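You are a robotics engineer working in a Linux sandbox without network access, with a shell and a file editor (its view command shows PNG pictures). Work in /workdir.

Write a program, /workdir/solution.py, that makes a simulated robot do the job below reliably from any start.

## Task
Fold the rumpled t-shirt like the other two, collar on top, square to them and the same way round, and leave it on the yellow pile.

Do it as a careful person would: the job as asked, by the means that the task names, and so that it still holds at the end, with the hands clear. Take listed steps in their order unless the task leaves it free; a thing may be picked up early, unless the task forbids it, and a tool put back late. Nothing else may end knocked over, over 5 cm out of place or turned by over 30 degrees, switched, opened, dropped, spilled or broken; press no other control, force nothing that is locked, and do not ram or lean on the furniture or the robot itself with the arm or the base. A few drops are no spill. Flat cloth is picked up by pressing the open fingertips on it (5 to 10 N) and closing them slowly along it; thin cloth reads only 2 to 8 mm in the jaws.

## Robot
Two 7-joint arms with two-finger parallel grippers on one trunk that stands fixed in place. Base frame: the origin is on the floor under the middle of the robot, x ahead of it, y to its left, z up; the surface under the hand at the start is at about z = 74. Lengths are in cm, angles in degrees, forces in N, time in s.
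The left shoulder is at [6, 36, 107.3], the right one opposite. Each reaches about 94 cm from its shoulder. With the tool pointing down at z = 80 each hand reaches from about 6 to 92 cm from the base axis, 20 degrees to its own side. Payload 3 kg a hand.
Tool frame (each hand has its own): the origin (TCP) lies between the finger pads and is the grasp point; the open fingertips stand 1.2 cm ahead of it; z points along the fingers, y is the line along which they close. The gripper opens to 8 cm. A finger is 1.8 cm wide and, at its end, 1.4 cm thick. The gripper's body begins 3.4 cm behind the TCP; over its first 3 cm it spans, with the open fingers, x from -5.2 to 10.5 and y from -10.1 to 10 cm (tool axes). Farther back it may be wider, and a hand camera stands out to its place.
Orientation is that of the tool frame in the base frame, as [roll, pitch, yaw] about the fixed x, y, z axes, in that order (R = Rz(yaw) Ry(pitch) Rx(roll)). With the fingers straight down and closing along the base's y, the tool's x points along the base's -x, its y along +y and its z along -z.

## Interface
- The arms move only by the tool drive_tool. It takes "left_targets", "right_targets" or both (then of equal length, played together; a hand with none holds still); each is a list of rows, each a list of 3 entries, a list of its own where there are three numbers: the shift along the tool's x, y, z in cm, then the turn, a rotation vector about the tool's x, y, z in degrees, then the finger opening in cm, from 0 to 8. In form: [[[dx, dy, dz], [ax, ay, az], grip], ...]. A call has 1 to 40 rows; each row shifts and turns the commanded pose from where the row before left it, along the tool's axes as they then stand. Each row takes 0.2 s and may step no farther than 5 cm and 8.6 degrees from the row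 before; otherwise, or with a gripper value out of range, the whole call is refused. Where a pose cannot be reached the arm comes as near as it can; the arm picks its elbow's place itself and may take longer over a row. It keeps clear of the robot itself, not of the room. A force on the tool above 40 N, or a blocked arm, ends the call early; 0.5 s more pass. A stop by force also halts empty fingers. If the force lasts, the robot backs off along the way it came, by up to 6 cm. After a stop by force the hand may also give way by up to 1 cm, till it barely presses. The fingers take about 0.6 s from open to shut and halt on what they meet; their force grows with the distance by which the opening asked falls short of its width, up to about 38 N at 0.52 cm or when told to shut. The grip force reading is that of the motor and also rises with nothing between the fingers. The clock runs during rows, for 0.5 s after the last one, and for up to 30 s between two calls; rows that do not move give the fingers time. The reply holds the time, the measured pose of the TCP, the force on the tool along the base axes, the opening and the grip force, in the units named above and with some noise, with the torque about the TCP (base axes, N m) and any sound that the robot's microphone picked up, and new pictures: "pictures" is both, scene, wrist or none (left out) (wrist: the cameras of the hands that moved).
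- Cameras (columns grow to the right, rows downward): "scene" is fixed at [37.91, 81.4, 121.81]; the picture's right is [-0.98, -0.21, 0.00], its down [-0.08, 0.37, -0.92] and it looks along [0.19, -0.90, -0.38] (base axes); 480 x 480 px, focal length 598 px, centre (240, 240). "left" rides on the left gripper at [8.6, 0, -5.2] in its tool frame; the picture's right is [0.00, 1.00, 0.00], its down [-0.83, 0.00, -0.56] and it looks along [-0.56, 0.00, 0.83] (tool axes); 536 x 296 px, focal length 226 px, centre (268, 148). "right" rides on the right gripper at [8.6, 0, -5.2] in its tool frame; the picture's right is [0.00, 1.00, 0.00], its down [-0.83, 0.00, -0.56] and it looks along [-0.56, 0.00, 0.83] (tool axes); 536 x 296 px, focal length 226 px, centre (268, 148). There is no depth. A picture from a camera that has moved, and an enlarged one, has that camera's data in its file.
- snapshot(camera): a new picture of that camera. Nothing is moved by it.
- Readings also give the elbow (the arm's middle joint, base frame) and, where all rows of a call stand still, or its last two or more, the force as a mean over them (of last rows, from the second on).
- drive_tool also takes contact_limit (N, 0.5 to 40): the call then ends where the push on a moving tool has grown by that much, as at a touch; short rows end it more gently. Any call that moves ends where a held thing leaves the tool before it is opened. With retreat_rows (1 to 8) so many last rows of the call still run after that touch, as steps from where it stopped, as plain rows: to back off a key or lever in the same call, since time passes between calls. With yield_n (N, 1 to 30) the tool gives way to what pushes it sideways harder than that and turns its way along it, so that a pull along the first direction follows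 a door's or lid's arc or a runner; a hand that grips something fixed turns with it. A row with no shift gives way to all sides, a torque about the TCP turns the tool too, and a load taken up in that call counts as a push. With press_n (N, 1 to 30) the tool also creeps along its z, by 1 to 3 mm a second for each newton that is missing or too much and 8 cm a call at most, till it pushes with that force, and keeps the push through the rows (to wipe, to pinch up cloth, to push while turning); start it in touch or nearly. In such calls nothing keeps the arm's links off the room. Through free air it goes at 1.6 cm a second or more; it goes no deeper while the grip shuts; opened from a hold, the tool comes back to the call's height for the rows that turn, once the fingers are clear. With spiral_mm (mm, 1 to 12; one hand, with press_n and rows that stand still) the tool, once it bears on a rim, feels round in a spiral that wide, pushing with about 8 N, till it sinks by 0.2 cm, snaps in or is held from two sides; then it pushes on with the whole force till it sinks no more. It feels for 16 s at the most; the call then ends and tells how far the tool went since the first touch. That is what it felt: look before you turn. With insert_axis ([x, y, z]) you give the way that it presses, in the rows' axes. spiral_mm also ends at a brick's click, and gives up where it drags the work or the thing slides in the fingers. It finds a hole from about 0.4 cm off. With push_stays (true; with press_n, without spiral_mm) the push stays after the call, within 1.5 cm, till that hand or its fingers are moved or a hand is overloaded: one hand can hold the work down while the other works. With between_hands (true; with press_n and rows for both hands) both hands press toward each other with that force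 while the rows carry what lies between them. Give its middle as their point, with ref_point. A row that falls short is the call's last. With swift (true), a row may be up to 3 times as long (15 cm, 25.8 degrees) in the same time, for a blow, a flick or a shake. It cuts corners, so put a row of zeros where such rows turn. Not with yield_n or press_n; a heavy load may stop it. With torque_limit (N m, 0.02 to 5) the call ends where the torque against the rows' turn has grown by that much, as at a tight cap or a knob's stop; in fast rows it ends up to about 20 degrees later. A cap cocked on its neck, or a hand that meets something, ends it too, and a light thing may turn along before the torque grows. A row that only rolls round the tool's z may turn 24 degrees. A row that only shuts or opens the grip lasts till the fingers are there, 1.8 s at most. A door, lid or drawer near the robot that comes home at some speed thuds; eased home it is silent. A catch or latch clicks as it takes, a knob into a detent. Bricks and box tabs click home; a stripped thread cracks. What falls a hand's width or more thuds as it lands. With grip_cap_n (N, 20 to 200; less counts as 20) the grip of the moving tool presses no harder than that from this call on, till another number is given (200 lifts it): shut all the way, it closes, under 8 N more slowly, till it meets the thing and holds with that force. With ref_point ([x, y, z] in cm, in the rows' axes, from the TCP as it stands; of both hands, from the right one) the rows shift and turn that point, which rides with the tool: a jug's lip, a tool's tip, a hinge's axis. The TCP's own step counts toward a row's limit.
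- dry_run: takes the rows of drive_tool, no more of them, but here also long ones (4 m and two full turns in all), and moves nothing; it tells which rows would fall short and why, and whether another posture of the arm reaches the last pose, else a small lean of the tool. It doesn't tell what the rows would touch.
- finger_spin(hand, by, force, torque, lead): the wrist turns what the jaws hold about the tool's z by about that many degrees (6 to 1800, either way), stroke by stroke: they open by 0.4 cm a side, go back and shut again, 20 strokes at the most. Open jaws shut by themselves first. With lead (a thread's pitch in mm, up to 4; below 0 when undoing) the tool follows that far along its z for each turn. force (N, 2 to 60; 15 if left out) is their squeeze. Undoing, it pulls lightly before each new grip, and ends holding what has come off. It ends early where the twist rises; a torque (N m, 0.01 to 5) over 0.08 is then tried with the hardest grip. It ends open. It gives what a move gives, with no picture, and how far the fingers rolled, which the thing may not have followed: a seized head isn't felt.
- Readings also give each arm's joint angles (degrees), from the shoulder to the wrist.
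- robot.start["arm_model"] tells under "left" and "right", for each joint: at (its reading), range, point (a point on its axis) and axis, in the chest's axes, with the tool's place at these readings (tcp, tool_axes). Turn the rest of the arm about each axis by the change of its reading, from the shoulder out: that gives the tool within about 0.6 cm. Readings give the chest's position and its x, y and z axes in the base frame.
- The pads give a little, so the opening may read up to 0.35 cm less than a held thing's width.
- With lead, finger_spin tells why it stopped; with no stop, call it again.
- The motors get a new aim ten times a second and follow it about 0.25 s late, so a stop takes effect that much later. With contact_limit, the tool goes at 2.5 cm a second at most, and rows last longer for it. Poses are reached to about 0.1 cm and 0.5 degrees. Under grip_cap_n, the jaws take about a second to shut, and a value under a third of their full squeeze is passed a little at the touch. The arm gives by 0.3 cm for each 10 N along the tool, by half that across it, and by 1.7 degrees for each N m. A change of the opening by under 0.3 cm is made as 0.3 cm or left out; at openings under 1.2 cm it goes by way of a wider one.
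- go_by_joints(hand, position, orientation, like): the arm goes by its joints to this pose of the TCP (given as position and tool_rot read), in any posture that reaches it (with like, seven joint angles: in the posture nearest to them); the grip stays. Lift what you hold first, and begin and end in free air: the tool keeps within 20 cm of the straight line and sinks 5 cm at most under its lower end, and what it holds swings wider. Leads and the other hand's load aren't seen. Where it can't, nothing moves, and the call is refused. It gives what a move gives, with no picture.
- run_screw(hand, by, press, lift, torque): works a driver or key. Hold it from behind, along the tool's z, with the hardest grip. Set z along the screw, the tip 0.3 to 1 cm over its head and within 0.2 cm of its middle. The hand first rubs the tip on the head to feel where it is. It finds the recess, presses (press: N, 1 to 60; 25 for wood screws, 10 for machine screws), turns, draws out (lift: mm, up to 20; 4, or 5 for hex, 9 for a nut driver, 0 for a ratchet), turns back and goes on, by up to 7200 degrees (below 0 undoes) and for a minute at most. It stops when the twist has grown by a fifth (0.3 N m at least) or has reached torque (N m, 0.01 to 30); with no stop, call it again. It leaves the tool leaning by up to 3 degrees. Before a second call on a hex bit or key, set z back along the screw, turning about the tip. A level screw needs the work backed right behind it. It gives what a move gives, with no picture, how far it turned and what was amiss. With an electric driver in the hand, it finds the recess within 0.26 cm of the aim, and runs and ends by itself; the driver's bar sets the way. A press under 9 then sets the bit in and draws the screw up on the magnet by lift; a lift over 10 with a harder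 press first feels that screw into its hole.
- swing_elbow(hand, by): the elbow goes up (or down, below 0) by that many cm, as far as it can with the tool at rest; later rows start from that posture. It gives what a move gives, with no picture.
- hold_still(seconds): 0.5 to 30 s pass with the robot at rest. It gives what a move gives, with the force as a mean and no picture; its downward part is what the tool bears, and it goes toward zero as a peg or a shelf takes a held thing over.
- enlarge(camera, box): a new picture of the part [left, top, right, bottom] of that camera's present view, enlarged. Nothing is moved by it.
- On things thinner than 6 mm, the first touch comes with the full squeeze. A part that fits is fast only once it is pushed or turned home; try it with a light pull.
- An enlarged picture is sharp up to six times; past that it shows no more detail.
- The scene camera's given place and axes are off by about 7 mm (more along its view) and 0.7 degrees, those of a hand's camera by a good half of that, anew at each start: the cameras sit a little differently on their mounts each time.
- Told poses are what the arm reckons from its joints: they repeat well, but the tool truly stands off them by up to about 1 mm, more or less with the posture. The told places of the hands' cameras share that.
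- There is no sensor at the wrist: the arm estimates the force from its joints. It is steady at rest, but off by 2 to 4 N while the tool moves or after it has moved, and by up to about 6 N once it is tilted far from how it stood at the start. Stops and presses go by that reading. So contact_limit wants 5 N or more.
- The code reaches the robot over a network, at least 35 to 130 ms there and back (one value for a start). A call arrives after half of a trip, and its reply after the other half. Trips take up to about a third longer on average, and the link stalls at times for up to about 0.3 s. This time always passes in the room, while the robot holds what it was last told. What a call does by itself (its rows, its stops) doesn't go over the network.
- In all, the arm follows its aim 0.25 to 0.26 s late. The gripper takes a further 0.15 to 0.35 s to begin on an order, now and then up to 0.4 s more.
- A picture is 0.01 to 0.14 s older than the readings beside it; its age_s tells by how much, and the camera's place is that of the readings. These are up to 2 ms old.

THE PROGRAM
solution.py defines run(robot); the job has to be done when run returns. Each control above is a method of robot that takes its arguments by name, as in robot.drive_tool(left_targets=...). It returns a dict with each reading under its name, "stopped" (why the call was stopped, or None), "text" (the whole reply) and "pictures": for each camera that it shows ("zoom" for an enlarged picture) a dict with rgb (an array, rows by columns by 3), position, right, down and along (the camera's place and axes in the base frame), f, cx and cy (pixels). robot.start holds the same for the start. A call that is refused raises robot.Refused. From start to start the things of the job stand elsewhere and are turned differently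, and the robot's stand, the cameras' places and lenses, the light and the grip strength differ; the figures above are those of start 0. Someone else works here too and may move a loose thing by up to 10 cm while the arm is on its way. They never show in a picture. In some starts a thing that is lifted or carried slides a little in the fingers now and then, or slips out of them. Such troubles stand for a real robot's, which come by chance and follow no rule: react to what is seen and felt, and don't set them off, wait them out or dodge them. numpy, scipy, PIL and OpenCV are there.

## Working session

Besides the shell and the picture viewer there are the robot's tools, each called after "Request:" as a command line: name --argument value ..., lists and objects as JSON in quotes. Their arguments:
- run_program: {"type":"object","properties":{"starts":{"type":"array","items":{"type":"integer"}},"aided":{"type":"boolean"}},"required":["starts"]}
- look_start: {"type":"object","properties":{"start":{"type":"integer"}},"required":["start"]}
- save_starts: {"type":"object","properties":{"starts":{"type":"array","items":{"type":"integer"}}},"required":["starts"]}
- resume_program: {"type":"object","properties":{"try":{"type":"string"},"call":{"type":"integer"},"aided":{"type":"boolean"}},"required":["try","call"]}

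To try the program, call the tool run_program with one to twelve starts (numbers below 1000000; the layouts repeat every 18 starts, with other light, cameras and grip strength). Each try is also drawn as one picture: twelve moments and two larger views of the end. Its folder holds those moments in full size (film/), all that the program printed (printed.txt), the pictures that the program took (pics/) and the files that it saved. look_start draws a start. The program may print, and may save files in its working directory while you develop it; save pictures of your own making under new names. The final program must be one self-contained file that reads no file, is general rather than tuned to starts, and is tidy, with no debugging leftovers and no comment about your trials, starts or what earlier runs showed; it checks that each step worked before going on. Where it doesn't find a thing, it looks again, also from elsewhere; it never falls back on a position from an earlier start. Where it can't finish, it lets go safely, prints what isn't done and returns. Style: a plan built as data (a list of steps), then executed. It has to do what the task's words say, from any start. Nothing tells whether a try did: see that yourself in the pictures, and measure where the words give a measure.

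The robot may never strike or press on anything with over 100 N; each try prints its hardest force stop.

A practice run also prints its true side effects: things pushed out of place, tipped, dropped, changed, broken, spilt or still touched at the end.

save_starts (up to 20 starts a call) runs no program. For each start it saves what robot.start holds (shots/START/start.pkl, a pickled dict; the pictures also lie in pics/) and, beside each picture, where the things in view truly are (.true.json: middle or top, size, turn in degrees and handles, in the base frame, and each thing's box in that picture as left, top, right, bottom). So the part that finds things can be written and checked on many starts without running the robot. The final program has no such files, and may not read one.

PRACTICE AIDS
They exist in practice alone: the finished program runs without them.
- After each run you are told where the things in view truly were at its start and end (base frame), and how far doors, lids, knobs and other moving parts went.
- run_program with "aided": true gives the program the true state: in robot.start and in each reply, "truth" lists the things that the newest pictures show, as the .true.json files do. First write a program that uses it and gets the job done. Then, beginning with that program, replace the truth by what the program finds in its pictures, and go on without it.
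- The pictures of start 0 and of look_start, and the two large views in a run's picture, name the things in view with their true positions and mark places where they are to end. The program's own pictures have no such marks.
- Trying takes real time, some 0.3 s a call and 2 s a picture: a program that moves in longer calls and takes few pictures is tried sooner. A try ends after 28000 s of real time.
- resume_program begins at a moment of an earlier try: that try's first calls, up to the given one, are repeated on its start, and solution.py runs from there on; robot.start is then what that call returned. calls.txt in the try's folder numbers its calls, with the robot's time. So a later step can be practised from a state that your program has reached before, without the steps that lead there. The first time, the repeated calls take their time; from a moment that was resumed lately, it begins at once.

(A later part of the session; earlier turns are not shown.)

```bash
cd /workdir; ls; wc -l src/*; cat src/a_motion.py
```

```text
__pycache__
dev
old
pics
runs
shots
solution.py
src
start0
view
  241 src/a_motion.py
  190 src/b_vision.py
  173 src/b_wshape.py
   83 src/b_xholds.py
  656 src/c_job.py
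 1343 total
"""Fold a rumpled t-shirt and lay it on the pile of folded ones.  Lengths in cm, angles in degrees."""
import itertools

import cv2
import numpy as np
from scipy import ndimage, optimize
from scipy.spatial.transform import Rotation

HANDS = ("left", "right")
SIDE = {"left": 1, "right": -1}
OTHER = {"left": "right", "right": "left"}
TABLE = 74.0        # height of the table top
FINGERTIP = 1.22    # from the grasp point to the ends of the fingers
OPEN = 8.0
HELD = 0.08         # jaws that read more than this have cloth between them
ARM_LENGTH = 71.0   # shoulder to wrist, with the elbow still a little bent
ARM_FOLDED = 26.0   # the same with the elbow nearly shut


class Setback(Exception):
    """A step did not work out and is to be tried again."""


class Undone(Setback):
    """The shirt does not lie as a step needs it, so earlier steps are to be repeated."""


# ---------------------------------------------------------------- geometry

def vec(*values):
    return np.hstack(values).astype(float)


def norm(v):
    return float(np.linalg.norm(v))


def unit(v):
    return np.asarray(v, float) / max(norm(v), 1e-9)


def heading(angle):
    return vec(np.cos(np.radians(angle)), np.sin(np.radians(angle)))


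def bearing(v):
    return float(np.degrees(np.arctan2(v[1], v[0])))


def across(v):
    return vec(-v[1], v[0])


def wrap(angle):
    return (angle + 180) % 360 - 180


class Frame:
    """Plane coordinates: along a direction, and to the left of it."""

    def __init__(self, origin, angle):
        self.origin, self.angle = vec(origin), angle
        self.axes = np.array([heading(angle), heading(angle + 90)])

    def world(self, points):
        return self.origin + np.asarray(points, float) @ self.axes

    def local(self, points):
        return (np.asarray(points, float) - self.origin) @ self.axes.T


def about_z(angle):
    return Rotation.from_euler("z", angle, degrees=True)


def tool(yaw=0.0, tilt=0.0, roll=0.0):
    """Fingers down, camera looking toward yaw; tilt swings the fingers that way, roll to the left of it."""
    return Rotation.from_euler("ZYX", [yaw, -tilt, roll], degrees=True) * Rotation.from_euler("y", 180, degrees=True)


def shoulder(hand):
    return vec(6, 36 * SIDE[hand], 107.3)


def stretch(hand, position, rotation):
    """Distance from the shoulder to the wrist at a pose of the tool."""
    axis = rotation.apply([0, 0, 1])
    arm = position - 20.7 * axis - shoulder(hand)
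    along = arm @ axis
    return float(np.hypot(along, norm(arm - along * axis) - 8.8))


def yaw_of(hand, position, rotation):
    """The yaw of a pose, counted the way round that the wrist can turn."""
    middle = easy_yaw(hand, position)
    return middle + wrap(bearing(rotation.apply([0, 1, 0])) - 90 - middle)


def easy_yaw(hand, position):
    """The yaw at which the wrist is in the middle of its range."""
    return bearing(position[:2] - shoulder(hand)[:2]) - 45 * SIDE[hand]


def reaching(hand, position, rotation):
    """The rotation, leant away from the shoulder or toward it as far as it takes to reach the position."""
    axis = vec(-across(unit(position[:2] - shoulder(hand)[:2])), 0)
    for lean in np.arange(0, 62, 2) * np.sign(stretch(hand, position, rotation) - ARM_FOLDED):
        leant = Rotation.from_rotvec(axis * lean, degrees=True) * rotation
        if ARM_FOLDED <= stretch(hand, position, leant) <= ARM_LENGTH:
            break
    return leant


def fingers_at(point, height, rotation):
    """The pose that has the ends of the fingers at that height over a point of the table."""
    return vec(point, TABLE + height) - rotation.apply([0, 0, FINGERTIP]), rotation


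def carrying(hand, point, yaw, height, lean=(0, 0)):
    """A pose for moving held cloth; the fingers lean so many degrees along x and y, and more if the reach needs it."""
    rotation = Rotation.from_rotvec(-vec(across(lean), 0), degrees=True) * tool(yaw)
    return fingers_at(point, height, reaching(hand, vec(point, TABLE + max(height, 6) + FINGERTIP), rotation))


def pinching(hand, point, yaw, least=0):
    """The rotation for a pinch, which keeps the ends of both fingers level, and by how much it falls short."""
    away = heading(yaw) @ (point - shoulder(hand)[:2]) > 0
    for tilt in range(least, 25, 3) if away else range(least, -34, -3):
        rotation = tool(yaw, tilt)
        short = stretch(hand, *fingers_at(point, 0, rotation)) - ARM_LENGTH
        if short < 0:
            break
    return rotation, short if abs(wrap(yaw - easy_yaw(hand, point))) < 155 else 99.0


# ---------------------------------------------------------------- arms

class Arms:
    """Moves the hands through way points (position, rotation, opening); None keeps a value."""

    def __init__(self, robot):
        self.robot = robot
        self.state = dict(robot.start)
        self.opening = {h: 0.0 if self.width(h) < 1.5 else min(OPEN, round(self.width(h), 1)) for h in HANDS}

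    def position(self, hand):
        return vec(self.state[hand + "_position"])

    def rotation(self, hand):
        return Rotation.from_euler("xyz", self.state[hand + "_tool_rot"], degrees=True)

    def width(self, hand):
        return self.state[hand + "_grip_width"]

    def holds(self, hand):
        return HELD < self.width(hand) < 3.0

    def call(self, control, **arguments):
        try:
            reply = getattr(self.robot, control)(**arguments)
        except self.robot.Refused as refusal:
            raise Setback(f"{control} was refused: {refusal}")
        self.state.update(reply)
        return reply

    def move(self, speed=24.0, spin=42.0, options=None, **paths):
        """Plays paths of equally many way points together; returns why the move stopped, if it did."""
        paths = {h: p if isinstance(p, list) else [p] for h, p in paths.items()}
        now = {h: (self.position(h), self.rotation(h), self.opening[h]) for h in paths}
        rows = {h: [] for h in paths}
        for points in zip(*paths.values()):
            goal = {}
            for h, point in zip(paths, points):
                point = tuple(point) + (None,) * (3 - len(point))
                goal[h] = tuple(old if new is None else new for old, new in zip(now[h], point))
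            swing = {h: yaw_of(h, *goal[h][:2]) - yaw_of(h, *now[h][:2]) for h in paths}
            rest = {h: (now[h][1].inv() * about_z(-swing[h]) * goal[h][1]).as_rotvec(degrees=True) for h in paths}
            seconds = max(max(norm(goal[h][0] - now[h][0]) / speed, (abs(swing[h]) + norm(rest[h])) / spin) for h in paths)
            count = max(1, int(np.ceil(seconds / 0.2 - 1e-6)))
            for h in paths:
                frames = [about_z(swing[h] * t) * now[h][1] * Rotation.from_rotvec(rest[h] * t, degrees=True)
                          for t in np.linspace(0, 1, count + 1)]
                for frame, following in zip(frames, frames[1:]):
                    shift = frame.inv().apply(goal[h][0] - now[h][0]) / count
                    turn = (frame.inv() * following).as_rotvec(degrees=True)
                    rows[h].append([shift.tolist(), turn.tolist(), float(goal[h][2])])
            now = goal
        options = dict(options or {})
        if speed > 24.9 or spin > 42.9:
            options["swift"] = True
        for h in paths:
            self.opening[h] = now[h][2]
        for first in range(0, len(next(iter(rows.values()))), 40):
            reply = self.call("drive_tool", **{h + "_targets": rows[h][first:first + 40] for h in rows}, **options)
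            if reply["stopped"]:
                return reply["stopped"]
        if "press_n" not in options and any(norm(self.position(h) - now[h][0]) > 2.0 for h in paths):
            return "out of reach"
        return None

    def go(self, **arguments):
        """A move that has to arrive."""
        stopped = self.move(**arguments)
        if stopped:
            raise Setback("a move did not arrive: " + stopped)

    def travel(self, **paths):
        """A quick move through free air; arms that get in each other's way take turns."""
        stopped = self.move(speed=50.0, spin=100.0, **paths)
        waiting = list(paths) * 2 if stopped and "force" not in stopped else []
        while waiting and stopped:
            hand = waiting.pop(0)
            goal = paths[hand][-1] if isinstance(paths[hand], list) else paths[hand]
            if not self.move(speed=24.0, spin=42.0, **{hand: goal}):
                paths.pop(hand)
                waiting = [h for h in waiting if h != hand]
                stopped = stopped if paths else None
        if stopped:
            raise Setback("a move did not arrive: " + stopped)

    def swivel(self, hand):
        """How far the elbow has wandered sideways; an arm that stretches from there may run into a joint's end."""
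        _, lift, twist = np.radians(self.state[hand + "_joint angles"][:3])
        return abs(32 * np.sin(lift) * np.sin(twist))

    def raise_elbows(self):
        for hand in HANDS:
            if self.swivel(hand) > 5:
                self.call("swing_elbow", hand=hand, by=15)

    def unwind(self):
        """Brings empty hands' arms back to an easy posture."""
        for hand in HANDS:
            if self.swivel(hand) > 3 or abs(self.state[hand + "_joint angles"][2]) > 30:
                like = [SIDE[hand] * bearing((self.position(hand) - shoulder(hand)) * (1, -1, 1)), 0, 0, 110, 0, 80, 20]
                self.call("go_by_joints", hand=hand, position=list(self.state[hand + "_position"]),
                          orientation=list(self.state[hand + "_tool_rot"]), like=like)

    def look(self, hand):
        return View(self.call("snapshot", camera=hand)["pictures"][hand])
```

```bash
cd /workdir; sed -n 1,340p src/c_job.py
```

```text
# ---------------------------------------------------------------- the job

PILE_TOP = 4.2    # height of the pile
SPLAY = 9         # hands that work close together lean apart by this angle
WIDE_SPLAY = 15   # the same where the arms come close as well
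DIAGONAL = 48.4   # a shirt that hangs longer than this is held by a hem corner and a cuff
CORNER = 2.0      # the shirt is held this far from its sides
BULGE = 0.65      # a fold stands out this far beyond its line
HIGH_REACH = 92.0  # from a shoulder to the leaning fingers, at the height of the shoulder
LOW_REACH = 86.0   # the same just over the pile


class Job:
    def __init__(self, robot):
        self.arms = Arms(robot)
        self.pile = self.pile_size = self.pile_home = None
        self.was_over_pile = False

    # ---- looking

    def table_view(self, view, height, cell=0.2, around=None, radius=16):
        """A picture as a map of the table: grid, colours, cloth, and the cells of the table top that are in view."""
        low, high = vec(self.near - 3, self.right + 1), vec(self.near + 68, self.left + 3)
        if around is not None:
            low, high = np.maximum(low, around - radius), np.minimum(high, around + radius)
        grid = Grid(low, high, cell)
        rgb, seen = view.rectify(grid.xy, TABLE + height)
        seen &= (grid.xy[..., 0] > self.near + 0.5) & (grid.xy[..., 1] < self.left - 0.5)
        return grid, rgb, cloth_mask(rgb, seen), seen

    def shirt_in(self, view, height=0.5, **where):
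        """The cloth in a picture that is not the pile."""
        grid, rgb, cloth, seen = self.table_view(view, height, **where)
        pile = self.pile.world(corners(self.pile_size + 2.5))
        shade = [view.origin[:2] + (pile - view.origin[:2]) * (view.origin[2] - TABLE - height) / (view.origin[2] - TABLE - z)
                 for z in (0, PILE_TOP)]
        seen &= ~grid.fill(cv2.convexHull(np.float32(np.vstack(shade)))[:, 0])
        blobs = grid.blobs(cloth & seen)
        if not blobs:
            raise Undone("the shirt is not in view")
        return Sight(view, grid, rgb, blobs[0], seen)

    def pile_distance(self, points):
        return (np.abs(self.pile.local(points)) - self.pile_size / 2).max(-1)

    def survey(self):
        """Finds the edges of the table, the pile and the shirt, from further places if one of them does not show."""
        self.return_pile()
        for x, y in ((42, 25), (38, 42), (47, 14)):
            self.withdraw({h: (vec(x, y * SIDE[h], TABLE + 50), tool(0, -18), OPEN) for h in HANDS})
            views = [self.arms.look(h) for h in HANDS]
            if not self.pile:
                self.near, self.right, self.left = table_edges(views)
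            (grid, _, left, seen_left), (_, _, right, seen_right) = (self.table_view(view, 3.0, 0.3) for view in views)
            cloth = np.where(seen_left & ((grid.xy[..., 1] > 0) | ~seen_right), left, right)
            bare = self.tell_pile([grid.xy[blob] for blob in grid.blobs(cloth, 200)], grid.cell)
            loose = grid.blobs(cloth & (self.pile_distance(grid.xy) > 3), 80) if self.pile else []
            if loose:
                break
        if not self.pile or not (loose or self.was_over_pile):
            raise Setback("the shirt and the pile were not both seen")
        self.middle = grid.xy[loose[0]].mean(0) if loose else self.pile.origin
        edge = self.pile.world(corners(self.pile_size))[:, 1]
        self.away = 1 if min(self.left, 45) - edge.max() > edge.min() - max(self.right, -45) else -1
        self.free = (edge.max(), self.left) if self.away > 0 else (self.right, edge.min())
        if loose and bare:
            self.find_pile()
        self.bench = min((Frame((x, y), 180) for x in np.arange(self.near + 33, self.near + 48) for y in np.arange(*self.free)),
                         key=self.awkwardness)
        log("survey", self.near, self.right, self.left, self.pile.origin, self.pile.angle, self.pile_size, self.middle, "bench", self.bench.origin)  #D

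    def tell_pile(self, pieces, cell):
        """Takes a square piece of cloth for the pile, near its former place if it had one; returns whether there is one."""
        for points in pieces:
            frame, size = rectangle(points)
            known = self.pile and norm(frame.origin - self.pile.origin) < 15 and np.abs(size - self.pile_size).max() < 2.5
            if len(points) * cell ** 2 > 0.87 * np.prod(size) and (known or not self.pile):
                self.pile, self.pile_size = frame, size
                return True
        return False

    def look_at_pile(self, height, beside=0):
        """A close picture of the pile, and the places that it covers at that height."""
        view = self.look_down("right" if self.pile.origin[1] < 0 else "left", self.pile.origin + vec(0, beside), 32)
        grid, _, cloth, _ = self.table_view(view, height, 0.15, self.pile.origin, 28)
        log("PILE #%d" % _N[0])  #D
        pieces = [grid.xy[blob] for blob in grid.blobs(cloth, 150)]
        if not pieces:
            raise Undone("the pile is not where it was")
        return view, min(pieces, key=lambda points: norm(points.mean(0) - self.pile.origin))

    def find_pile(self):
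        """Measures the bare pile; the x of its frame points to the collar."""
        for beside in (0, 0, 6, -6):
            view, points = self.look_at_pile(3.0, beside)
            frame, size = rectangle(points)
            moved, self.pile = norm(frame.origin - self.pile.origin), frame
            for end in (frame, Frame(frame.origin, wrap(frame.angle + 180))):
                collar = find_collar(view, end, 3.2)
                if collar is not None and moved < 4 and np.abs(size - self.pile_size).max() < 2.5:
                    self.pile, self.pile_size, self.collar = end, size, collar
                    log("pile", end.origin, end.angle, size, collar)  #D
                    return
        raise Undone("the collar of the pile was not seen")

    def awkwardness(self, frame):
        """How badly a place of the flat shirt suits the table, the pile and the reach of the arms."""
        rim = frame.world(densely(PATTERN, 4))
        faults = [0.6 * (self.near + 2 - rim[:, 0].min()), rim[:, 1].max() + 2 - self.left, self.right + 2 - rim[:, 1].min(),
                  4 - self.pile_distance(rim).min()]
        faults += [norm(frame.world((u, v * SIDE[h])) - shoulder(h)[:2]) - reach for h in HANDS for u, v, reach in ((2.5, -7, 80.0), (31, 23, 81))]
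        return np.sum(np.maximum(faults, 0) ** 2) + 0.1 * norm(frame.origin - vec(74, 0))

    def spot(self, margin):
        """The y nearest to the robot's middle that has this much free table on both sides."""
        low, high = self.free[0] + margin, self.free[1] - margin
        return float(np.clip(0, low, high)) if low < high else (low + high) / 2

    def aside(self, hand):
        """A way point out of the other hand's way."""
        return vec(61, self.spot(20) + 40 * SIDE[hand], TABLE + 21), tool(), OPEN

    def withdraw(self, goals):
        """Draws the empty hands apart, back and up, and then to {hand: way point}."""
        arms, paths = self.arms, {}
        for hand, goal in goals.items():
            x, y, z = arms.position(hand)
            clear = vec(min(x - 3, 58), y + 10 * SIDE[hand], max(z, TABLE + 22))
            paths[hand] = [(clear, reaching(hand, clear, arms.rotation(hand)), OPEN), goal] if z < TABLE + 30 else [(None,), goal]
        arms.travel(**paths)
        arms.unwind()

    def look_down(self, hand, point, height):
        """Takes a picture from over a point of the table."""
        place = vec(min(point[0] - 8, self.near + 18, 52), point[1], TABLE + height)
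        self.withdraw({hand: (place, reaching(hand, place, tool(0, -16)), OPEN), OTHER[hand]: self.aside(OTHER[hand])})
        return self.arms.look(hand)

    def overview(self, thickness=0.5, height=47):
        """Looks at the shirt with the hand on whose side it lies."""
        sight = self.shirt_in(self.look_down("left" if self.middle[1] > -5 else "right", self.middle, height), thickness)
        self.middle = sight.points.mean(0)
        log("SHOW #%d" % _N[0], self.arms.state["clock"]); save(self, "job%03d" % _N[0])  #D
        return sight

    # ---- holding

    def hover(self, grips, opening, height):
        """Brings the open fingers down to a height over {hand: (point, yaw)}."""
        paths = {}
        close = len(grips) == 2 and norm(grips["left"][0] - grips["right"][0]) < 20
        for hand, (point, yaw) in grips.items():
            rotation, short = pinching(hand, point, yaw, SPLAY * close)
            if short > 0.8:
                raise Undone("the shirt lies out of reach")
            paths[hand] = [(*fingers_at(point, height + above, rotation), opening) for above in (13, 5, 0)]
        self.arms.travel(**paths)

    def pinch(self, grips, height=1.5):
        """Pinches the cloth at {hand: (point, yaw)}."""
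        self.hover(grips, JAWS, height)
        self.close_on_cloth({h: vec(0, 0) for h in grips}, JAWS, height)
        self.tighten(*grips)

    def aim(self, hand, point, way, yaw):
        """A grip on an edge, twisted as far as the reach needs it."""
        twist = min((0, 10, -10, 20, -20, 30, -30), key=lambda twist: max(0, pinching(hand, point + way, yaw + twist)[1]))
        return point, heading(bearing(way) + twist), yaw + twist

    def pinch_edges(self, grips, bite, opening=4.0, height=1.5, corner=False, floor=0.0, dip=False):
        """Pinches up that much cloth at {hand: (point of an edge, way into the cloth, yaw)}; returns where it is held."""
        arms = self.arms
        inset = bite - opening / 2
        self.hover({h: (point + inset * way, yaw) for h, (point, way, yaw) in grips.items()}, opening, floor + height + 1)
        edges = {}
        for hand, (point, way, yaw) in grips.items():
            view = arms.look(hand)
            log("PEEK #%d" % _N[0], hand)  #D
            if corner:
                inward = heading(yaw)
                point = edge_near(view, point + 3 * way - CORNER * inward, inward) - 3 * way + CORNER * inward
            edges[hand] = edge_near(view, point, way)
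        log("edge shift", [edges[h] - grips[h][0] for h in grips])  #D
        arms.go(**{h: fingers_at(edges[h] + inset * grips[h][1], floor + height, arms.rotation(h)) for h in grips})
        self.close_on_cloth({h: grips[h][1] for h in grips}, opening, height, floor, dip)
        return {h: edges[h] + bite * grips[h][1] for h in grips}

    def close_on_cloth(self, ways, opening, height, floor=0.0, dip=False):
        """Presses the open fingers on the cloth and shuts them slowly; the one that a hand's way points to stays put."""
        arms = self.arms
        for hand in ways:
            below = arms.position(hand) - vec(0, 0, height + 1.0)
            if not arms.move(speed=2.5, options={"contact_limit": 5}, **{hand: (below,)}):
                raise Setback("the fingers met nothing")
        note(self, "touch")  #D
        widths = np.r_[opening, np.linspace(opening, 1.2, 5)[1:], 0, 0, 0]
        paths = {}
        for hand, way in ways.items():
            position, rotation = arms.position(hand), arms.rotation(hand)
            ends = position + rotation.apply([[0.9, 0, FINGERTIP], [-0.9, 0, FINGERTIP]])
            clear = ends[:, 2].min() - TABLE - floor - 0.14
            slope = np.clip((clear - 0.25) / (opening + 1.4), 0, 0.15) * dip
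            rotation = Rotation.from_rotvec(-vec(across(way), 0) * slope) * rotation
            press = position + vec(-way * slope * FINGERTIP, -min(0.2, clear) - slope * opening / 2)
            follow = press + np.outer(opening - np.r_[opening, widths[:-1]], vec(way, slope)) / 2
            sway = rotation.apply([0.06, 0, 0])
            paths[hand] = [(follow[i] + sway * (-1) ** i, rotation, width) for i, width in enumerate(widths)]
            paths[hand].append((follow[-1] + vec(0, 0, 1.5),))
        arms.go(spin=25.0, **paths)
        self.check_hold(*ways)

    def tighten(self, *hands):
        """Shuts again the fingers that came to rest with little force."""
        loose = [h for h in hands if self.arms.state[h + "_finger_force"] < 10]
        if loose:
            self.arms.go(**{h: [(None, None, self.arms.width(h) + 0.01), (None, None, 0.0)] for h in loose})
            self.check_hold(*hands)

    def check_hold(self, *hands):
        note(self, "hold")  #D
        for hand in hands:
            if not self.arms.holds(hand):
                raise Setback(f"the {hand} hand does not hold the shirt")

    def let_go(self, *hands, opening=4.0, sweep=(0, 0)):
        """Opens the fingers, wipes the pleat that they held over to one side and lifts them."""
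        arms = self.arms
        arms.go(**{h: (None, None, opening) for h in hands})
        places = {h: [arms.position(h) + vec(sweep, rise) for rise in (0, 4.5, 9)] for h in hands}
        arms.move(**{h: [(place, reaching(h, place, arms.rotation(h))) for place in places[h]] for h in hands})

    def put_down(self):
        """Leaves whatever the hands hold on the table and lifts them off it."""
        arms = self.arms
        holders = {h: arms.position(h) for h in HANDS if arms.holds(h)}
        if holders and max(position[2] for position in holders.values()) > TABLE + 12:
            for hand in set(HANDS) - set(holders):
                arms.move(**{hand: [(arms.position(hand) + vec(0, 5 * SIDE[hand], 5), None, 5.0), self.aside(hand)]})
            self.middle = vec(self.near + 22, self.spot(25))
            shift = self.middle - np.mean(list(holders.values()), 0)[:2]
            arms.move(**{h: [(vec(position[:2] + shift, z),) for z in (np.clip(position[2], TABLE + 15, TABLE + 32), TABLE + 10)]
                         for h, position in holders.items()})
        for hand in HANDS:
            arms.move(**{hand: (arms.position(hand) + vec(0, 0, 0.5),)})
        arms.move(**{h: (None, None, 5.0) for h in HANDS})
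        for hand in HANDS:
            if arms.position(hand)[2] < TABLE + 15:
                arms.move(**{hand: (arms.position(hand) + vec(-2, 0, 10),)})

    # ---- spreading the shirt

    def spread(self):
        """Hangs the shirt from one lowest point after another, till it has two opposite ends, and draws it on to the table."""
        holder = self.pick_up()
        for turn in range(5):
            length = self.take_lowest_point(holder, 7.0 if turn else 0.3)
            if turn == 4 or (turn and length > DIAGONAL):
                break
            self.arms.go(**{holder: (None, None, OPEN)})
            self.arms.travel(**{holder: (self.arms.position(holder) + vec(0, 8 * SIDE[holder], 10),)})
            holder = OTHER[holder]
        self.lay_out(length - 1.5)

    def pick_up(self):
        """Pinches the shirt well inside its outline, or lifts it off the pile; returns the hand that did."""
        hand = "left" if self.middle[1] > -12 else "right"
        on_pile = self.pile_distance(self.middle) < 0
        if on_pile:
            point, height = self.middle, PILE_TOP + 6.0
        else:
            sight = self.shirt_in(self.look_down(hand, self.middle, 34), 2.0)
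            log("SHOW #%d" % _N[0], "pick")  #D
            self.middle = sight.points.mean(0)
            inner = sight.grid.xy[sight.depths > min(3.5, sight.depths.max() - 0.3)]
            point, height = inner[np.argmin(np.linalg.norm(inner - shoulder(hand)[:2], axis=1))], 4.0
        self.pinch({hand: (point, bearing(point - shoulder(hand)[:2]))}, height)
        if self.pile_distance(point) < 15:
            self.arms.go(**{hand: carrying(hand, point, bearing(point - shoulder(hand)[:2]), 30)})
        return hand

    def take_lowest_point(self, holder, margin):
        """Hangs the shirt from one hand, lays its lowest part out and pinches a corner of that; returns its length."""
        arms, picker, side = self.arms, OTHER[holder], SIDE[holder]
        spot = vec(max(self.near + 13, 46), self.spot(17))
        top = vec(max(self.near + 9, 46), spot[1] + 6 * side, TABLE + 53)
        facing = tool(-90 * side)
        watch = (vec(spot[0] - 4, spot[1] - 38 * side, TABLE + 24), tool(80 * side, 28), OPEN)
        rise = vec(arms.position(holder)[:2] * 0.6 + top[:2] * 0.4, max(TABLE + 24, arms.position(holder)[2]))
        arms.go(speed=40.0, spin=90.0, **{holder: [(rise,), (top, reaching(holder, top, facing))],
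                                          picker: [(watch[0], None, OPEN), watch]})
        self.middle = spot
        arms.call("hold_still", seconds=0.5)
        self.check_hold(holder)
        length = hanging_length(arms.look(picker), arms.position(holder))
        log("length", length)  #D
        touch = vec(spot, TABLE + length + 0.5)
        end = touch + vec(0, 29 * side, -min(24, length - 5))
        over = (vec(spot[0], spot[1] - 8 * side, TABLE + 20), tool(90 * side), OPEN)
        arms.go(spin=60.0, **{holder: [(touch, reaching(holder, touch, facing)), (end, facing)], picker: [(None,), over]})
        self.check_hold(holder)
        sight = self.shirt_in(arms.look(picker), around=spot + vec(0, 6 * side), radius=22)
        log("LOW #%d" % _N[0])  #D
        tip, inward = tip_of(sight, vec(0, -side), margin)
        self.pinch({picker: (tip + 2.7 * inward, 90 * side + np.clip(wrap(bearing(inward) - 90 * side), -35, 35))})
        return length

    def lay_out(self, span, drop=30):
        """Holds the shirt taut between the hands and draws it on to the table."""
        arms = self.arms
        middle = self.spot(span / 2 + 3)
        last = min(self.near + drop + 6, 78)

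        def both(*stations):
            return {h: [carrying(h, vec(x, middle + SIDE[h] * gap / 2), -90 * SIDE[h], height) for x, height, gap in stations]
                    for h in HANDS}

        x = np.mean([arms.position(h)[0] for h in HANDS])
        arms.go(spin=60.0, **both((min(x, self.near + 22), drop - 5, span - 10), (max(last - drop - 4, 40), drop + 4, span)))
        self.check_hold(*HANDS)
        arms.go(**both((max(last - drop - 4, 36), drop - 3, span), (last - 6, 4, span), (last, 1.5, span - 1)))
        self.middle = vec(last - 14, middle)
        self.check_hold(*HANDS)
        self.let_go(*HANDS)

    # ---- laying the shirt flat

    def lay_flat(self):
        """Lays the shirt out anew from the best holds that it offers, till it lies face down with the hem ahead."""
        by_hem_in_a_row = 0
        for _ in range(7):
            sight = self.overview()
            hem = find_hem(sight)
            face_up = hem and is_face_up(sight, hem)
            log("shape hem", hem and hem.frame.origin, hem and hem.frame.angle, "up", face_up)  #D
            if face_up is False and self.lies_ready(sight, hem):
                return
            if self.arms.state["clock"] > PAR["until"]: raise Undone("time")  #D
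            holds, turn = choose_holds(sight, hem if by_hem_in_a_row < 2 else None, face_up)
            by_hem_in_a_row = by_hem_in_a_row + 1 if holds.up[0] < 0 else 0
```

```bash
cd /workdir; sed -n 341,720p src/c_job.py
```

```text
            self.lay(holds, turn)
        raise Undone("the shirt does not lie flat")

    def lies_ready(self, sight, hem):
        """Whether the shirt lies flat and within reach; its frame runs from the middle of the hem to that of the collar."""
        flat = fit_shape(sight, [vec(hem.frame.origin, hem.frame.angle)])
        if abs(wrap(flat.frame.angle - 180)) > 12 or norm(flat.frame.origin - self.bench.origin) > 6 or not is_flat(sight, flat):
            return False
        tips = collar_tips(sight.view, flat.frame)
        spread = 7.5 < tips[0, 1] - tips[1, 1] < 11.0
        overhangs = flat.frame.world(NAPE)[0] < self.near - 1
        self.sight, self.shirt = sight, Frame(flat.frame.origin, flat.frame.angle + spread * bearing(tips.mean(0)))
        ends = self.corner_grips(Frame(self.shirt.origin, self.shirt.angle - 180), self.pile_size[1])
        log("ready?", flat.frame.origin - self.bench.origin, wrap(self.shirt.angle - 180), "tips", tips[:, 1], "neck", [self.shirt.local(t["neck"][:2]) for t in self.arms.state.get("truth") or [] if "neck" in t], "short", [pinching(h, point + way, yaw)[1] for h, (point, way, yaw) in ends.items()])  #D
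        return (spread or overhangs) and all(pinching(h, point + way, yaw)[1] < 0.2 for h, (point, way, yaw) in ends.items())

    def laying_frame(self, holds, turn):
        """Where to lay the shirt: origin at its trailing end, x the way it is drawn.  If it is to lie crosswise,
        one end comes in front of the robot, where either hand can take either corner."""
        x = max(self.near + 18, 48)
        if turn and self.away > 0:
            return Frame((x, max(self.free[0] + 6, -8)), 90)
        if turn:
            return Frame((x, min(self.free[1] - 6, 8)), -90)
        if holds.up[0] < 0:
            return Frame(self.bench.world((PATTERN[:, 0].max(), 0)), 0)
        if holds.up[0] > 0:
            return Frame((max(self.near + 5, 39), self.bench.origin[1]), 0)
        ends = np.sort(PATTERN[:, 0] * holds.sideways[0])[[0, -1]]
        y = np.clip(-6 * holds.sideways[0], self.free[0] + 4 - ends[0], self.free[1] - 4 - ends[1])
        return Frame((x - PATTERN[:, 1].max(), y), 0)

    def lay(self, holds, turn):
        """Hangs the shirt from two holds and draws it on to the table, ahead or, after a quarter turn, sideways."""
        arms, up, frame = self.arms, holds.up, self.laying_frame(holds, turn)
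        log("lay", up, holds.points, holds.places, holds.yaws, "turn", holds.turn, "to", frame.origin, frame.angle)  #D
        beside = {h: holds.points[h] @ holds.sideways + 1.5 * SIDE[h] for h in HANDS}
        if up[0] < 0:
            self.pinch_edges({h: (holds.places[h] - HEM_HOLD[0] * holds.ways[h], holds.ways[h], holds.yaws[h]) for h in HANDS}, 2.8, corner=True)
            self.tighten(*HANDS)
            beside = {h: SIDE[h] * min(HEM_HOLD[1] + 0.8, (beside["left"] - beside["right"]) / 2 + 1.0) for h in HANDS}
        else:
            self.pinch({h: (holds.places[h], holds.yaws[h]) for h in HANDS})
        facing = turn * np.copysign(90, holds.turn)
        mirror = np.sign(heading(facing + 90) @ frame.axes[1])
        drops = {h: (HEM_HOLD if up[0] < 0 else holds.points[h]) @ up - (PATTERN @ up).min() - 1.6 for h in HANDS}
        tracks = [(drops[h] + along, mirror * beside[h]) for h in HANDS for along in range(-12, 5, 2)]
        while self.pile_distance(frame.world(tracks)).min() < 5:
            frame.origin[1] += 0.5 * self.away

        def place(hand, along):
            return frame.world((along, mirror * beside[hand])), facing - 90 * SIDE[hand]

        first = -5 if turn else max(-8, 26 - frame.origin[0])
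        self.swing({h: (*place(h, first), drops[h] + 4) for h in HANDS})
        if up[0] < 0 and PAR.get("steep"): arms.call("snapshot", camera="scene"); log("PEEK #%d" % _N[0], "hem")  #D
        arms.go(**{h: [carrying(h, *place(h, along), height)
                       for along, height in (((first + 3, drops[h] - 1), (first + 19, drops[h] - 18)) if up[0] < 0 and PAR.get("steep") else ((first + 2, drops[h] - 1),)) + ((drops[h] - 7, 5), (drops[h], 1.5))] for h in HANDS})
        self.middle = frame.world((np.ptp(PATTERN @ up) / 2, mirror * np.mean(list(beside.values()))))
        self.check_hold(*HANDS)
        self.let_go(*HANDS, sweep=frame.axes[0] * 2.5)

    def swing(self, goals, speed=32.0, splay=0):
        """Lifts the hands to {hand: (point, yaw, height)}, turning them round each other."""
        arms = self.arms
        starts = {h: (arms.position(h)[:2], yaw_of(h, arms.position(h), arms.rotation(h)), arms.position(h)[2] - TABLE) for h in HANDS}
        ends = []
        for holds in (starts, goals):
            line = holds["left"][0] - holds["right"][0]
            ends.append(vec(holds["right"][0] + line / 2, wrap(bearing(line) - 90), norm(line)))
        paths = {h: [] for h in HANDS}
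        for share, rise in ((0.08, 0.3), (0.3, 0.6), (0.55, 0.8), (0.8, 0.95), (1, 1)):
            x, y, turn, gap = ends[0] + (ends[1] - ends[0]) * share
            for h in HANDS:
                point = vec(x, y) + heading(turn + 90) * gap / 2 * SIDE[h]
                yaw = starts[h][1] + (goals[h][1] - starts[h][1]) * share
                paths[h].append(carrying(h, point, yaw, starts[h][2] + (goals[h][2] - starts[h][2]) * rise, heading(yaw) * splay))
        arms.go(speed=speed, spin=70.0, **paths)
        arms.raise_elbows()
        self.check_hold(*HANDS)

    # ---- folding

    def fold_over(self, held, line, height, raised=None):
        """Carries what the fingers hold at {hand: point} in an arc over a line, along the x of the line's frame."""
        arms, paths = self.arms, {h: [] for h in held}
        for hand, point in held.items():
            behind, beside = line.local(point)
            yaw = yaw_of(hand, arms.position(hand), arms.rotation(hand))
            for angle in np.linspace(105 if hand == raised else 30, 180, 7):
                cos, sin = heading(angle)
                lean = line.axes[0] * (-32 - 14 * cos if hand == raised else 15 * min(0, cos))
                lean += heading(yaw) * SPLAY * (raised is None)
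                paths[hand].append(carrying(hand, line.world((behind * cos - angle / 180, beside)), yaw, height - 0.85 * behind * sin, lean))
        arms.go(speed=16.0, **paths)
        self.check_hold(*held)
        self.let_go(*held, sweep=line.axes[0] * 3.0)

    def fold_side(self, side, line, height):
        """Folds one side over a line.  The hand from across takes the sleeve and raises it out of the other arm's way,
        then that takes the hem corner."""
        arms, sight = self.arms, self.sight
        points = self.shirt.local(sight.points[sight.grid.sample(sight.clearance, sight.points) > 0.3]) * (1, side)
        hem = np.percentile(points[(points[:, 1] > 10) & (points[:, 0] < 8), 0], 1) + 1.8
        sleeve = points[(points[:, 0] > 24) & (self.shirt.world(points * (1, side))[:, 0] > self.near + 2.5)]
        cuff = sleeve[np.argmax(sleeve[:, 1]), 0] - 0.3
        hem, cuff = (self.shirt.world((u, side * points[np.abs(points[:, 0] - u) < 0.3, 1].max())) for u in (hem, cuff))
        near, far = HANDS[::side]
        ahead, way = wrap(self.shirt.angle - 180), line.axes[0]
        log("fold side", side, hem, cuff)  #D
        wait = vec(57, cuff[1] + 35 * SIDE[far], TABLE + 18)
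        arms.travel(**{far: (wait, tool(-100 * SIDE[far]), 4.0)})
        grip = self.aim(near, cuff, way, ahead)
        held = self.pinch_edges({near: grip}, 2.5)
        behind, beside = line.local(held[near])
        arms.go(speed=16.0, **{near: [carrying(near, line.world((behind * share, beside)), ahead, -behind * rise, -way * lean)
                                      for share, rise, lean in ((0.8, 0.35, 10), (0.05, 0.65, 32))]})
        self.pinch_edges({far: self.aim(far, hem, way, ahead - 180 * SIDE[far])}, 2.5)
        self.fold_over({**held, far: hem + 2.5 * way}, line, height, raised=near)

    def fold_first_side(self):
        self.first = 1 if self.shirt.local(self.pile.origin)[1] > 0 else -1
        self.half_width = self.pile_size[1] / 2 + 0.1
        line = Frame(self.shirt.world((0, self.first * (self.half_width - BULGE))), self.shirt.angle - 90 * self.first)
        self.fold_side(self.first, line, 1.4)

    def check_first_side(self):
        """Checks that the first fold is straight, and draws the line for the second one parallel to it."""
        self.sight = self.overview()
        u, v = (self.shirt.local(self.sight.points) * (1, self.first)).T
        along = np.arange(3, 34, 3)
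        excess = np.array([v[np.abs(u - a) < 1].max(initial=0) for a in along]) - self.half_width
        slope, start = np.polyfit(along, excess, 1)
        log("first fold", excess, "other side", v[(u > 3) & (u < 20)].min(initial=0))  #D
        if np.abs(excess).max() > 2.2 or np.abs(excess - start - slope * along).max() > 1.2 or v[u < 20].min() > -12:
            raise Undone("the first side is not folded straight")
        offset = BULGE - self.half_width + (start + slope * along[-1]) / 2
        self.line = Frame(self.shirt.world((along[-1], self.first * offset)), self.shirt.angle + self.first * (90 + bearing((1, slope))))

    def fold_second_side(self):
        self.fold_side(-self.first, self.line, 1.7)

    def measure(self, thickness, shortest, longest, slack):
        """Checks the size of the folded shirt and that its sides are straight; its frame gets the middle of the far end."""
        sight = self.overview(thickness, 40)
        frame, size = rectangle(sight.points)
        if abs(frame.axes[0][0]) < 0.7:
            frame, size = Frame(frame.origin, wrap(2 * (frame.angle + 90)) / 2), size[::-1]
        points = frame.local(sight.points)
        rows = [points[np.abs(points[:, 0] - u) < 0.5, 1] for u in np.arange(size[0] / 2 - 2, 4 - size[0] / 2, -1.5)]
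        sides = np.array([(row.min(), row.max()) for row in rows])
        right, left = np.median(sides, 0)
        end = np.percentile(points[np.abs(points[:, 1]) < 8, 0], 99.7)
        self.folded, self.width = Frame(frame.world((end, (left + right) / 2)), frame.angle), left - right
        log("measure", frame.angle, size, "width", left - right, "sides", (sides - (right, left)).min(0), (sides - (right, left)).max(0))  #D
        if abs(self.width - self.pile_size[1]) > 2 or np.abs(sides - (right, left)).max() > slack:
            raise Undone("the sides are not folded straight")
        if not min(shortest, self.folded.origin[0] - self.near - 3) < size[0] < longest:
            raise Undone("the folded shirt has not the right length")

    def check_strip(self):
        self.measure(0.6, NECK[0] - 2.5, NECK[0] + 5, 2.5)

    def corner_grips(self, end, width):
        """Grips on the two corners of the far end of the folded shirt."""
        return {h: self.aim(h, end.world((0, SIDE[h] * (width / 2 - 0.3 - CORNER))), -end.axes[0], end.angle - 90 * SIDE[h]) for h in HANDS}

    def fold_in_half(self):
        """Folds the hem over to the collar."""
        held = self.pinch_edges(self.corner_grips(self.folded, self.width), 3.0, 4.4, 2.0, corner=True, dip=True)
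        line = Frame(self.folded.world((self.pile_size[0] - NECK[0], 0)), self.folded.angle + 180)
        self.middle = line.world((8, 0))
        self.fold_over(held, line, 2.8)

    def check_packet(self):
        self.measure(1.5, self.pile_size[0] - 2, self.pile_size[0] + 3, 1.6)

    # ---- stacking

    def hanging_place(self, shift=0):
        """Where both hands can hang the shirt over the collar of the pile, were that shifted to its left; or None."""

        def reached(along, beside, reach):
            return all(norm(self.pile.world((along, shift + beside + SIDE[h] * self.width * 0.42)) - shoulder(h)[:2]) < reach for h in HANDS)

        best = vec(self.pile_size[0] / 2 - 0.5, 0)
        places = [best + step for step in itertools.product(np.arange(-2, 0.1, 0.5), np.arange(-4, 4.1, 0.5))]
        places = [place for place in places if reached(*place, HIGH_REACH) and reached(2 - best[0], 0, LOW_REACH)]
        return min(places, key=lambda place: norm(place - best), default=None)

    def slide_pile(self, goal, tilt):
        """Pushes the pile toward a point with the open fingers low on one of its sides."""
        arms, pile = self.arms, self.pile
        hand, way = "right" if pile.origin[1] < 0 else "left", pile.axes[1] * np.sign(pile.local(goal)[1])

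        def pose(middle, back, height):
            return *fingers_at(middle - way * (self.pile_size[1] / 2 + 0.8 + back), height, tool(bearing(-way), -tilt)), OPEN

        self.withdraw({hand: pose(pile.origin, 4, 18), OTHER[hand]: self.aside(OTHER[hand])})
        arms.go(**{hand: pose(pile.origin, 4, 0.7)})
        arms.move(options={"contact_limit": 15}, **{hand: [pose(pile.origin, 0, 0.7), pose(goal, 0, 0.7)]})
        pile.origin = goal + (arms.position(hand) - pose(goal, 0, 0.7)[0])[:2]
        arms.go(**{hand: [pose(pile.origin, 4, 1.2), pose(pile.origin, 5, 14)]})

    def fetch_pile(self):
        """Slides the pile toward the middle if it lies beyond the reach of one hand."""
        for _ in range(3):
            self.find_pile()
            shifts = [shift for shift in self.away * np.arange(32) if self.hanging_place(shift) is not None]
            if 0 in shifts:
                return
            if shifts:
                self.pile_home = self.pile.origin if self.pile_home is None else self.pile_home
                self.slide_pile(self.pile.world((0, shifts[0] + self.away)), 0)
        raise Setback("the hands cannot lay the shirt the way that the pile lies")

    def return_pile(self):
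        """Slides a pile that was fetched back to where it lay; the hand leans so as to clear the shirt on top."""
        if self.pile_home is not None:
            self.slide_pile(self.pile_home, 30)
            self.pile.origin = rectangle(self.look_at_pile(PILE_TOP + 1)[1])[0].origin
            if norm(self.pile.origin - self.pile_home) > 3.5:
                raise Setback("the pile is not back in its place")
            self.pile_home = None

    def lay_on_pile(self):
        """Lifts the shirt by its fold, which turns it over, and draws it on to the pile from the collar end."""
        held = self.pinch_edges(self.corner_grips(self.folded, self.width), 3.3, 4.6, 3.0, corner=True, dip=True)
        self.carry_to_pile(held)
        self.check_hold(*HANDS)
        self.let_go(*HANDS, opening=4.0 if PAR["lean"] else 4.6, sweep=-2.5 * self.pile.axes[0])

    def carry_to_pile(self, held):
        arms, pile, half = self.arms, self.pile, self.pile_size[0] / 2
        along, beside = self.hanging_place()
        gap, drop = norm(held["left"] - held["right"]), 2 * half - 1.0

        def hold(hand, frame, along, beside, height):
            """Off the middle line the shirt is held aslant, so that its collar stays on that line."""
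            point = frame.world((along, beside + SIDE[hand] * gap / 2))
            return point, frame.angle - 90 * SIDE[hand], height - SIDE[hand] * beside * gap / 2 / drop

        def both(frame, splay, stations):
            return {h: [carrying(h, *hold(h, frame, *station), vec(lean, -SIDE[h] * splay) @ frame.axes) for *station, lean in stations]
                    for h in HANDS}

        start = Frame((held["left"] + held["right"]) / 2, self.folded.angle)
        arms.go(**both(start, WIDE_SPLAY, [(-2, 0, 10, 0), (-4, 0, drop + 8, 0)]))
        self.was_over_pile = True
        self.swing({h: hold(h, pile, along, beside, PILE_TOP + drop + 4) for h in HANDS}, 24.0, WIDE_SPLAY)
        arms.call("snapshot", camera="scene"); log("PEEK #%d" % _N[0], "hang", along, beside)  #D
        stations = [(along, beside, PILE_TOP + drop + 0.5, 0), (along - 2.5, beside * 0.9, PILE_TOP + drop - 2.5, 0),
                    (6.5 - half, 0, PILE_TOP + 6, PAR["lean"] * 0.7), (2.6 - half, 0, PILE_TOP + 2.4, PAR["lean"])]
        for splay in WIDE_SPLAY + vec(0, 8, 16):
            stopped = arms.move(speed=15.0, **both(pile, splay, stations))
            if not stopped:
                return
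            x, y, z = np.mean([arms.position(h) + arms.rotation(h).apply([0, 0, FINGERTIP]) for h in HANDS], 0)
            stations = [station for station in stations[:-1] if station[2] < z - TABLE] + stations[-1:]
            stations.insert(0, (*pile.local((x, y)), z - TABLE, stations[0][3]))
        raise Setback("the hands did not get over the pile: " + stopped)

    def inspect(self):
        """Looks from over both sides whether the shirt lies square on the pile, with its own collar showing."""
        collars, overhangs = [], []
        for side in (1, -1):
            view, points = self.look_at_pile(PILE_TOP + 2, 8 * side)
            collars.append(find_collar(view, self.pile, PILE_TOP + 2.5))
            beyond = self.pile.local(points) * (-1, side) - self.pile_size / 2
            overhangs += [beyond[:, 1].max(), beyond[beyond[:, 1] > -self.pile_size[1] / 2, 0].max()]
        log("SHOW #%d" % _N[0], "end", "left, near, right, near", np.array(overhangs), collars, self.collar)  #D
        self.arms.call("snapshot", camera="scene"); log("PEEK #%d" % _N[0], "end")  #D
        if PAR.get("no_retry"): return  #D
        if any(collar is None for collar in collars) or collars[0][1] - collars[1][1] > 0.9:
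            raise Undone("the collar of the shirt does not show on top")
        if max(overhangs) > 2.3 or np.abs(np.mean(collars, 0) - self.collar).max() > 2.3:
            raise Undone("the shirt does not lie square on the pile")


# (what is to be done, how, the step to go on from if it does not work out)
PLAN = [
    ("find the shirt and the pile", Job.survey, Job.survey),
    ("spread the shirt", Job.spread, Job.spread),
    ("lay it flat, face down", Job.lay_flat, Job.lay_flat),
    ("fold one side in", Job.fold_first_side, Job.lay_flat),
    ("check that fold", Job.check_first_side, Job.check_first_side),
    ("fold the other side in", Job.fold_second_side, Job.check_first_side),
    ("check the width", Job.check_strip, Job.check_strip),
    ("fold it in half", Job.fold_in_half, Job.check_strip),
    ("check the size", Job.check_packet, Job.check_packet),
    ("have the pile within reach", Job.fetch_pile, Job.check_packet),
    ("lay the shirt on the pile", Job.lay_on_pile, Job.check_packet),
    ("check how it lies", Job.inspect, Job.inspect),
    ("have the pile in its place", Job.return_pile, Job.return_pile),
]
SETBACKS = 14


def carry_out(job, index=0):
    actions = [action for _, action, _ in PLAN]
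    setbacks = 0
    while index < len(PLAN):
        name, action, again = PLAN[index]
        log("STEP", name, "#%d" % _N[0], job.arms.state["clock"])  #D
        if job.arms.state["clock"] > PAR["until"] + 130 * (index >= 3): return print("time")  #D
        try:
            action(job)
            index += 1
        except Setback as setback:
            log("SETBACK", "#%d" % _N[0], repr(setback))  #D
            job.put_down()
            setbacks += 1
            if setbacks > SETBACKS:
                print(f"Not done: {', '.join(step[0] for step in PLAN[index:])} ({setback}).")
                return
            index = 0 if isinstance(setback, Undone) else actions.index(again)
```

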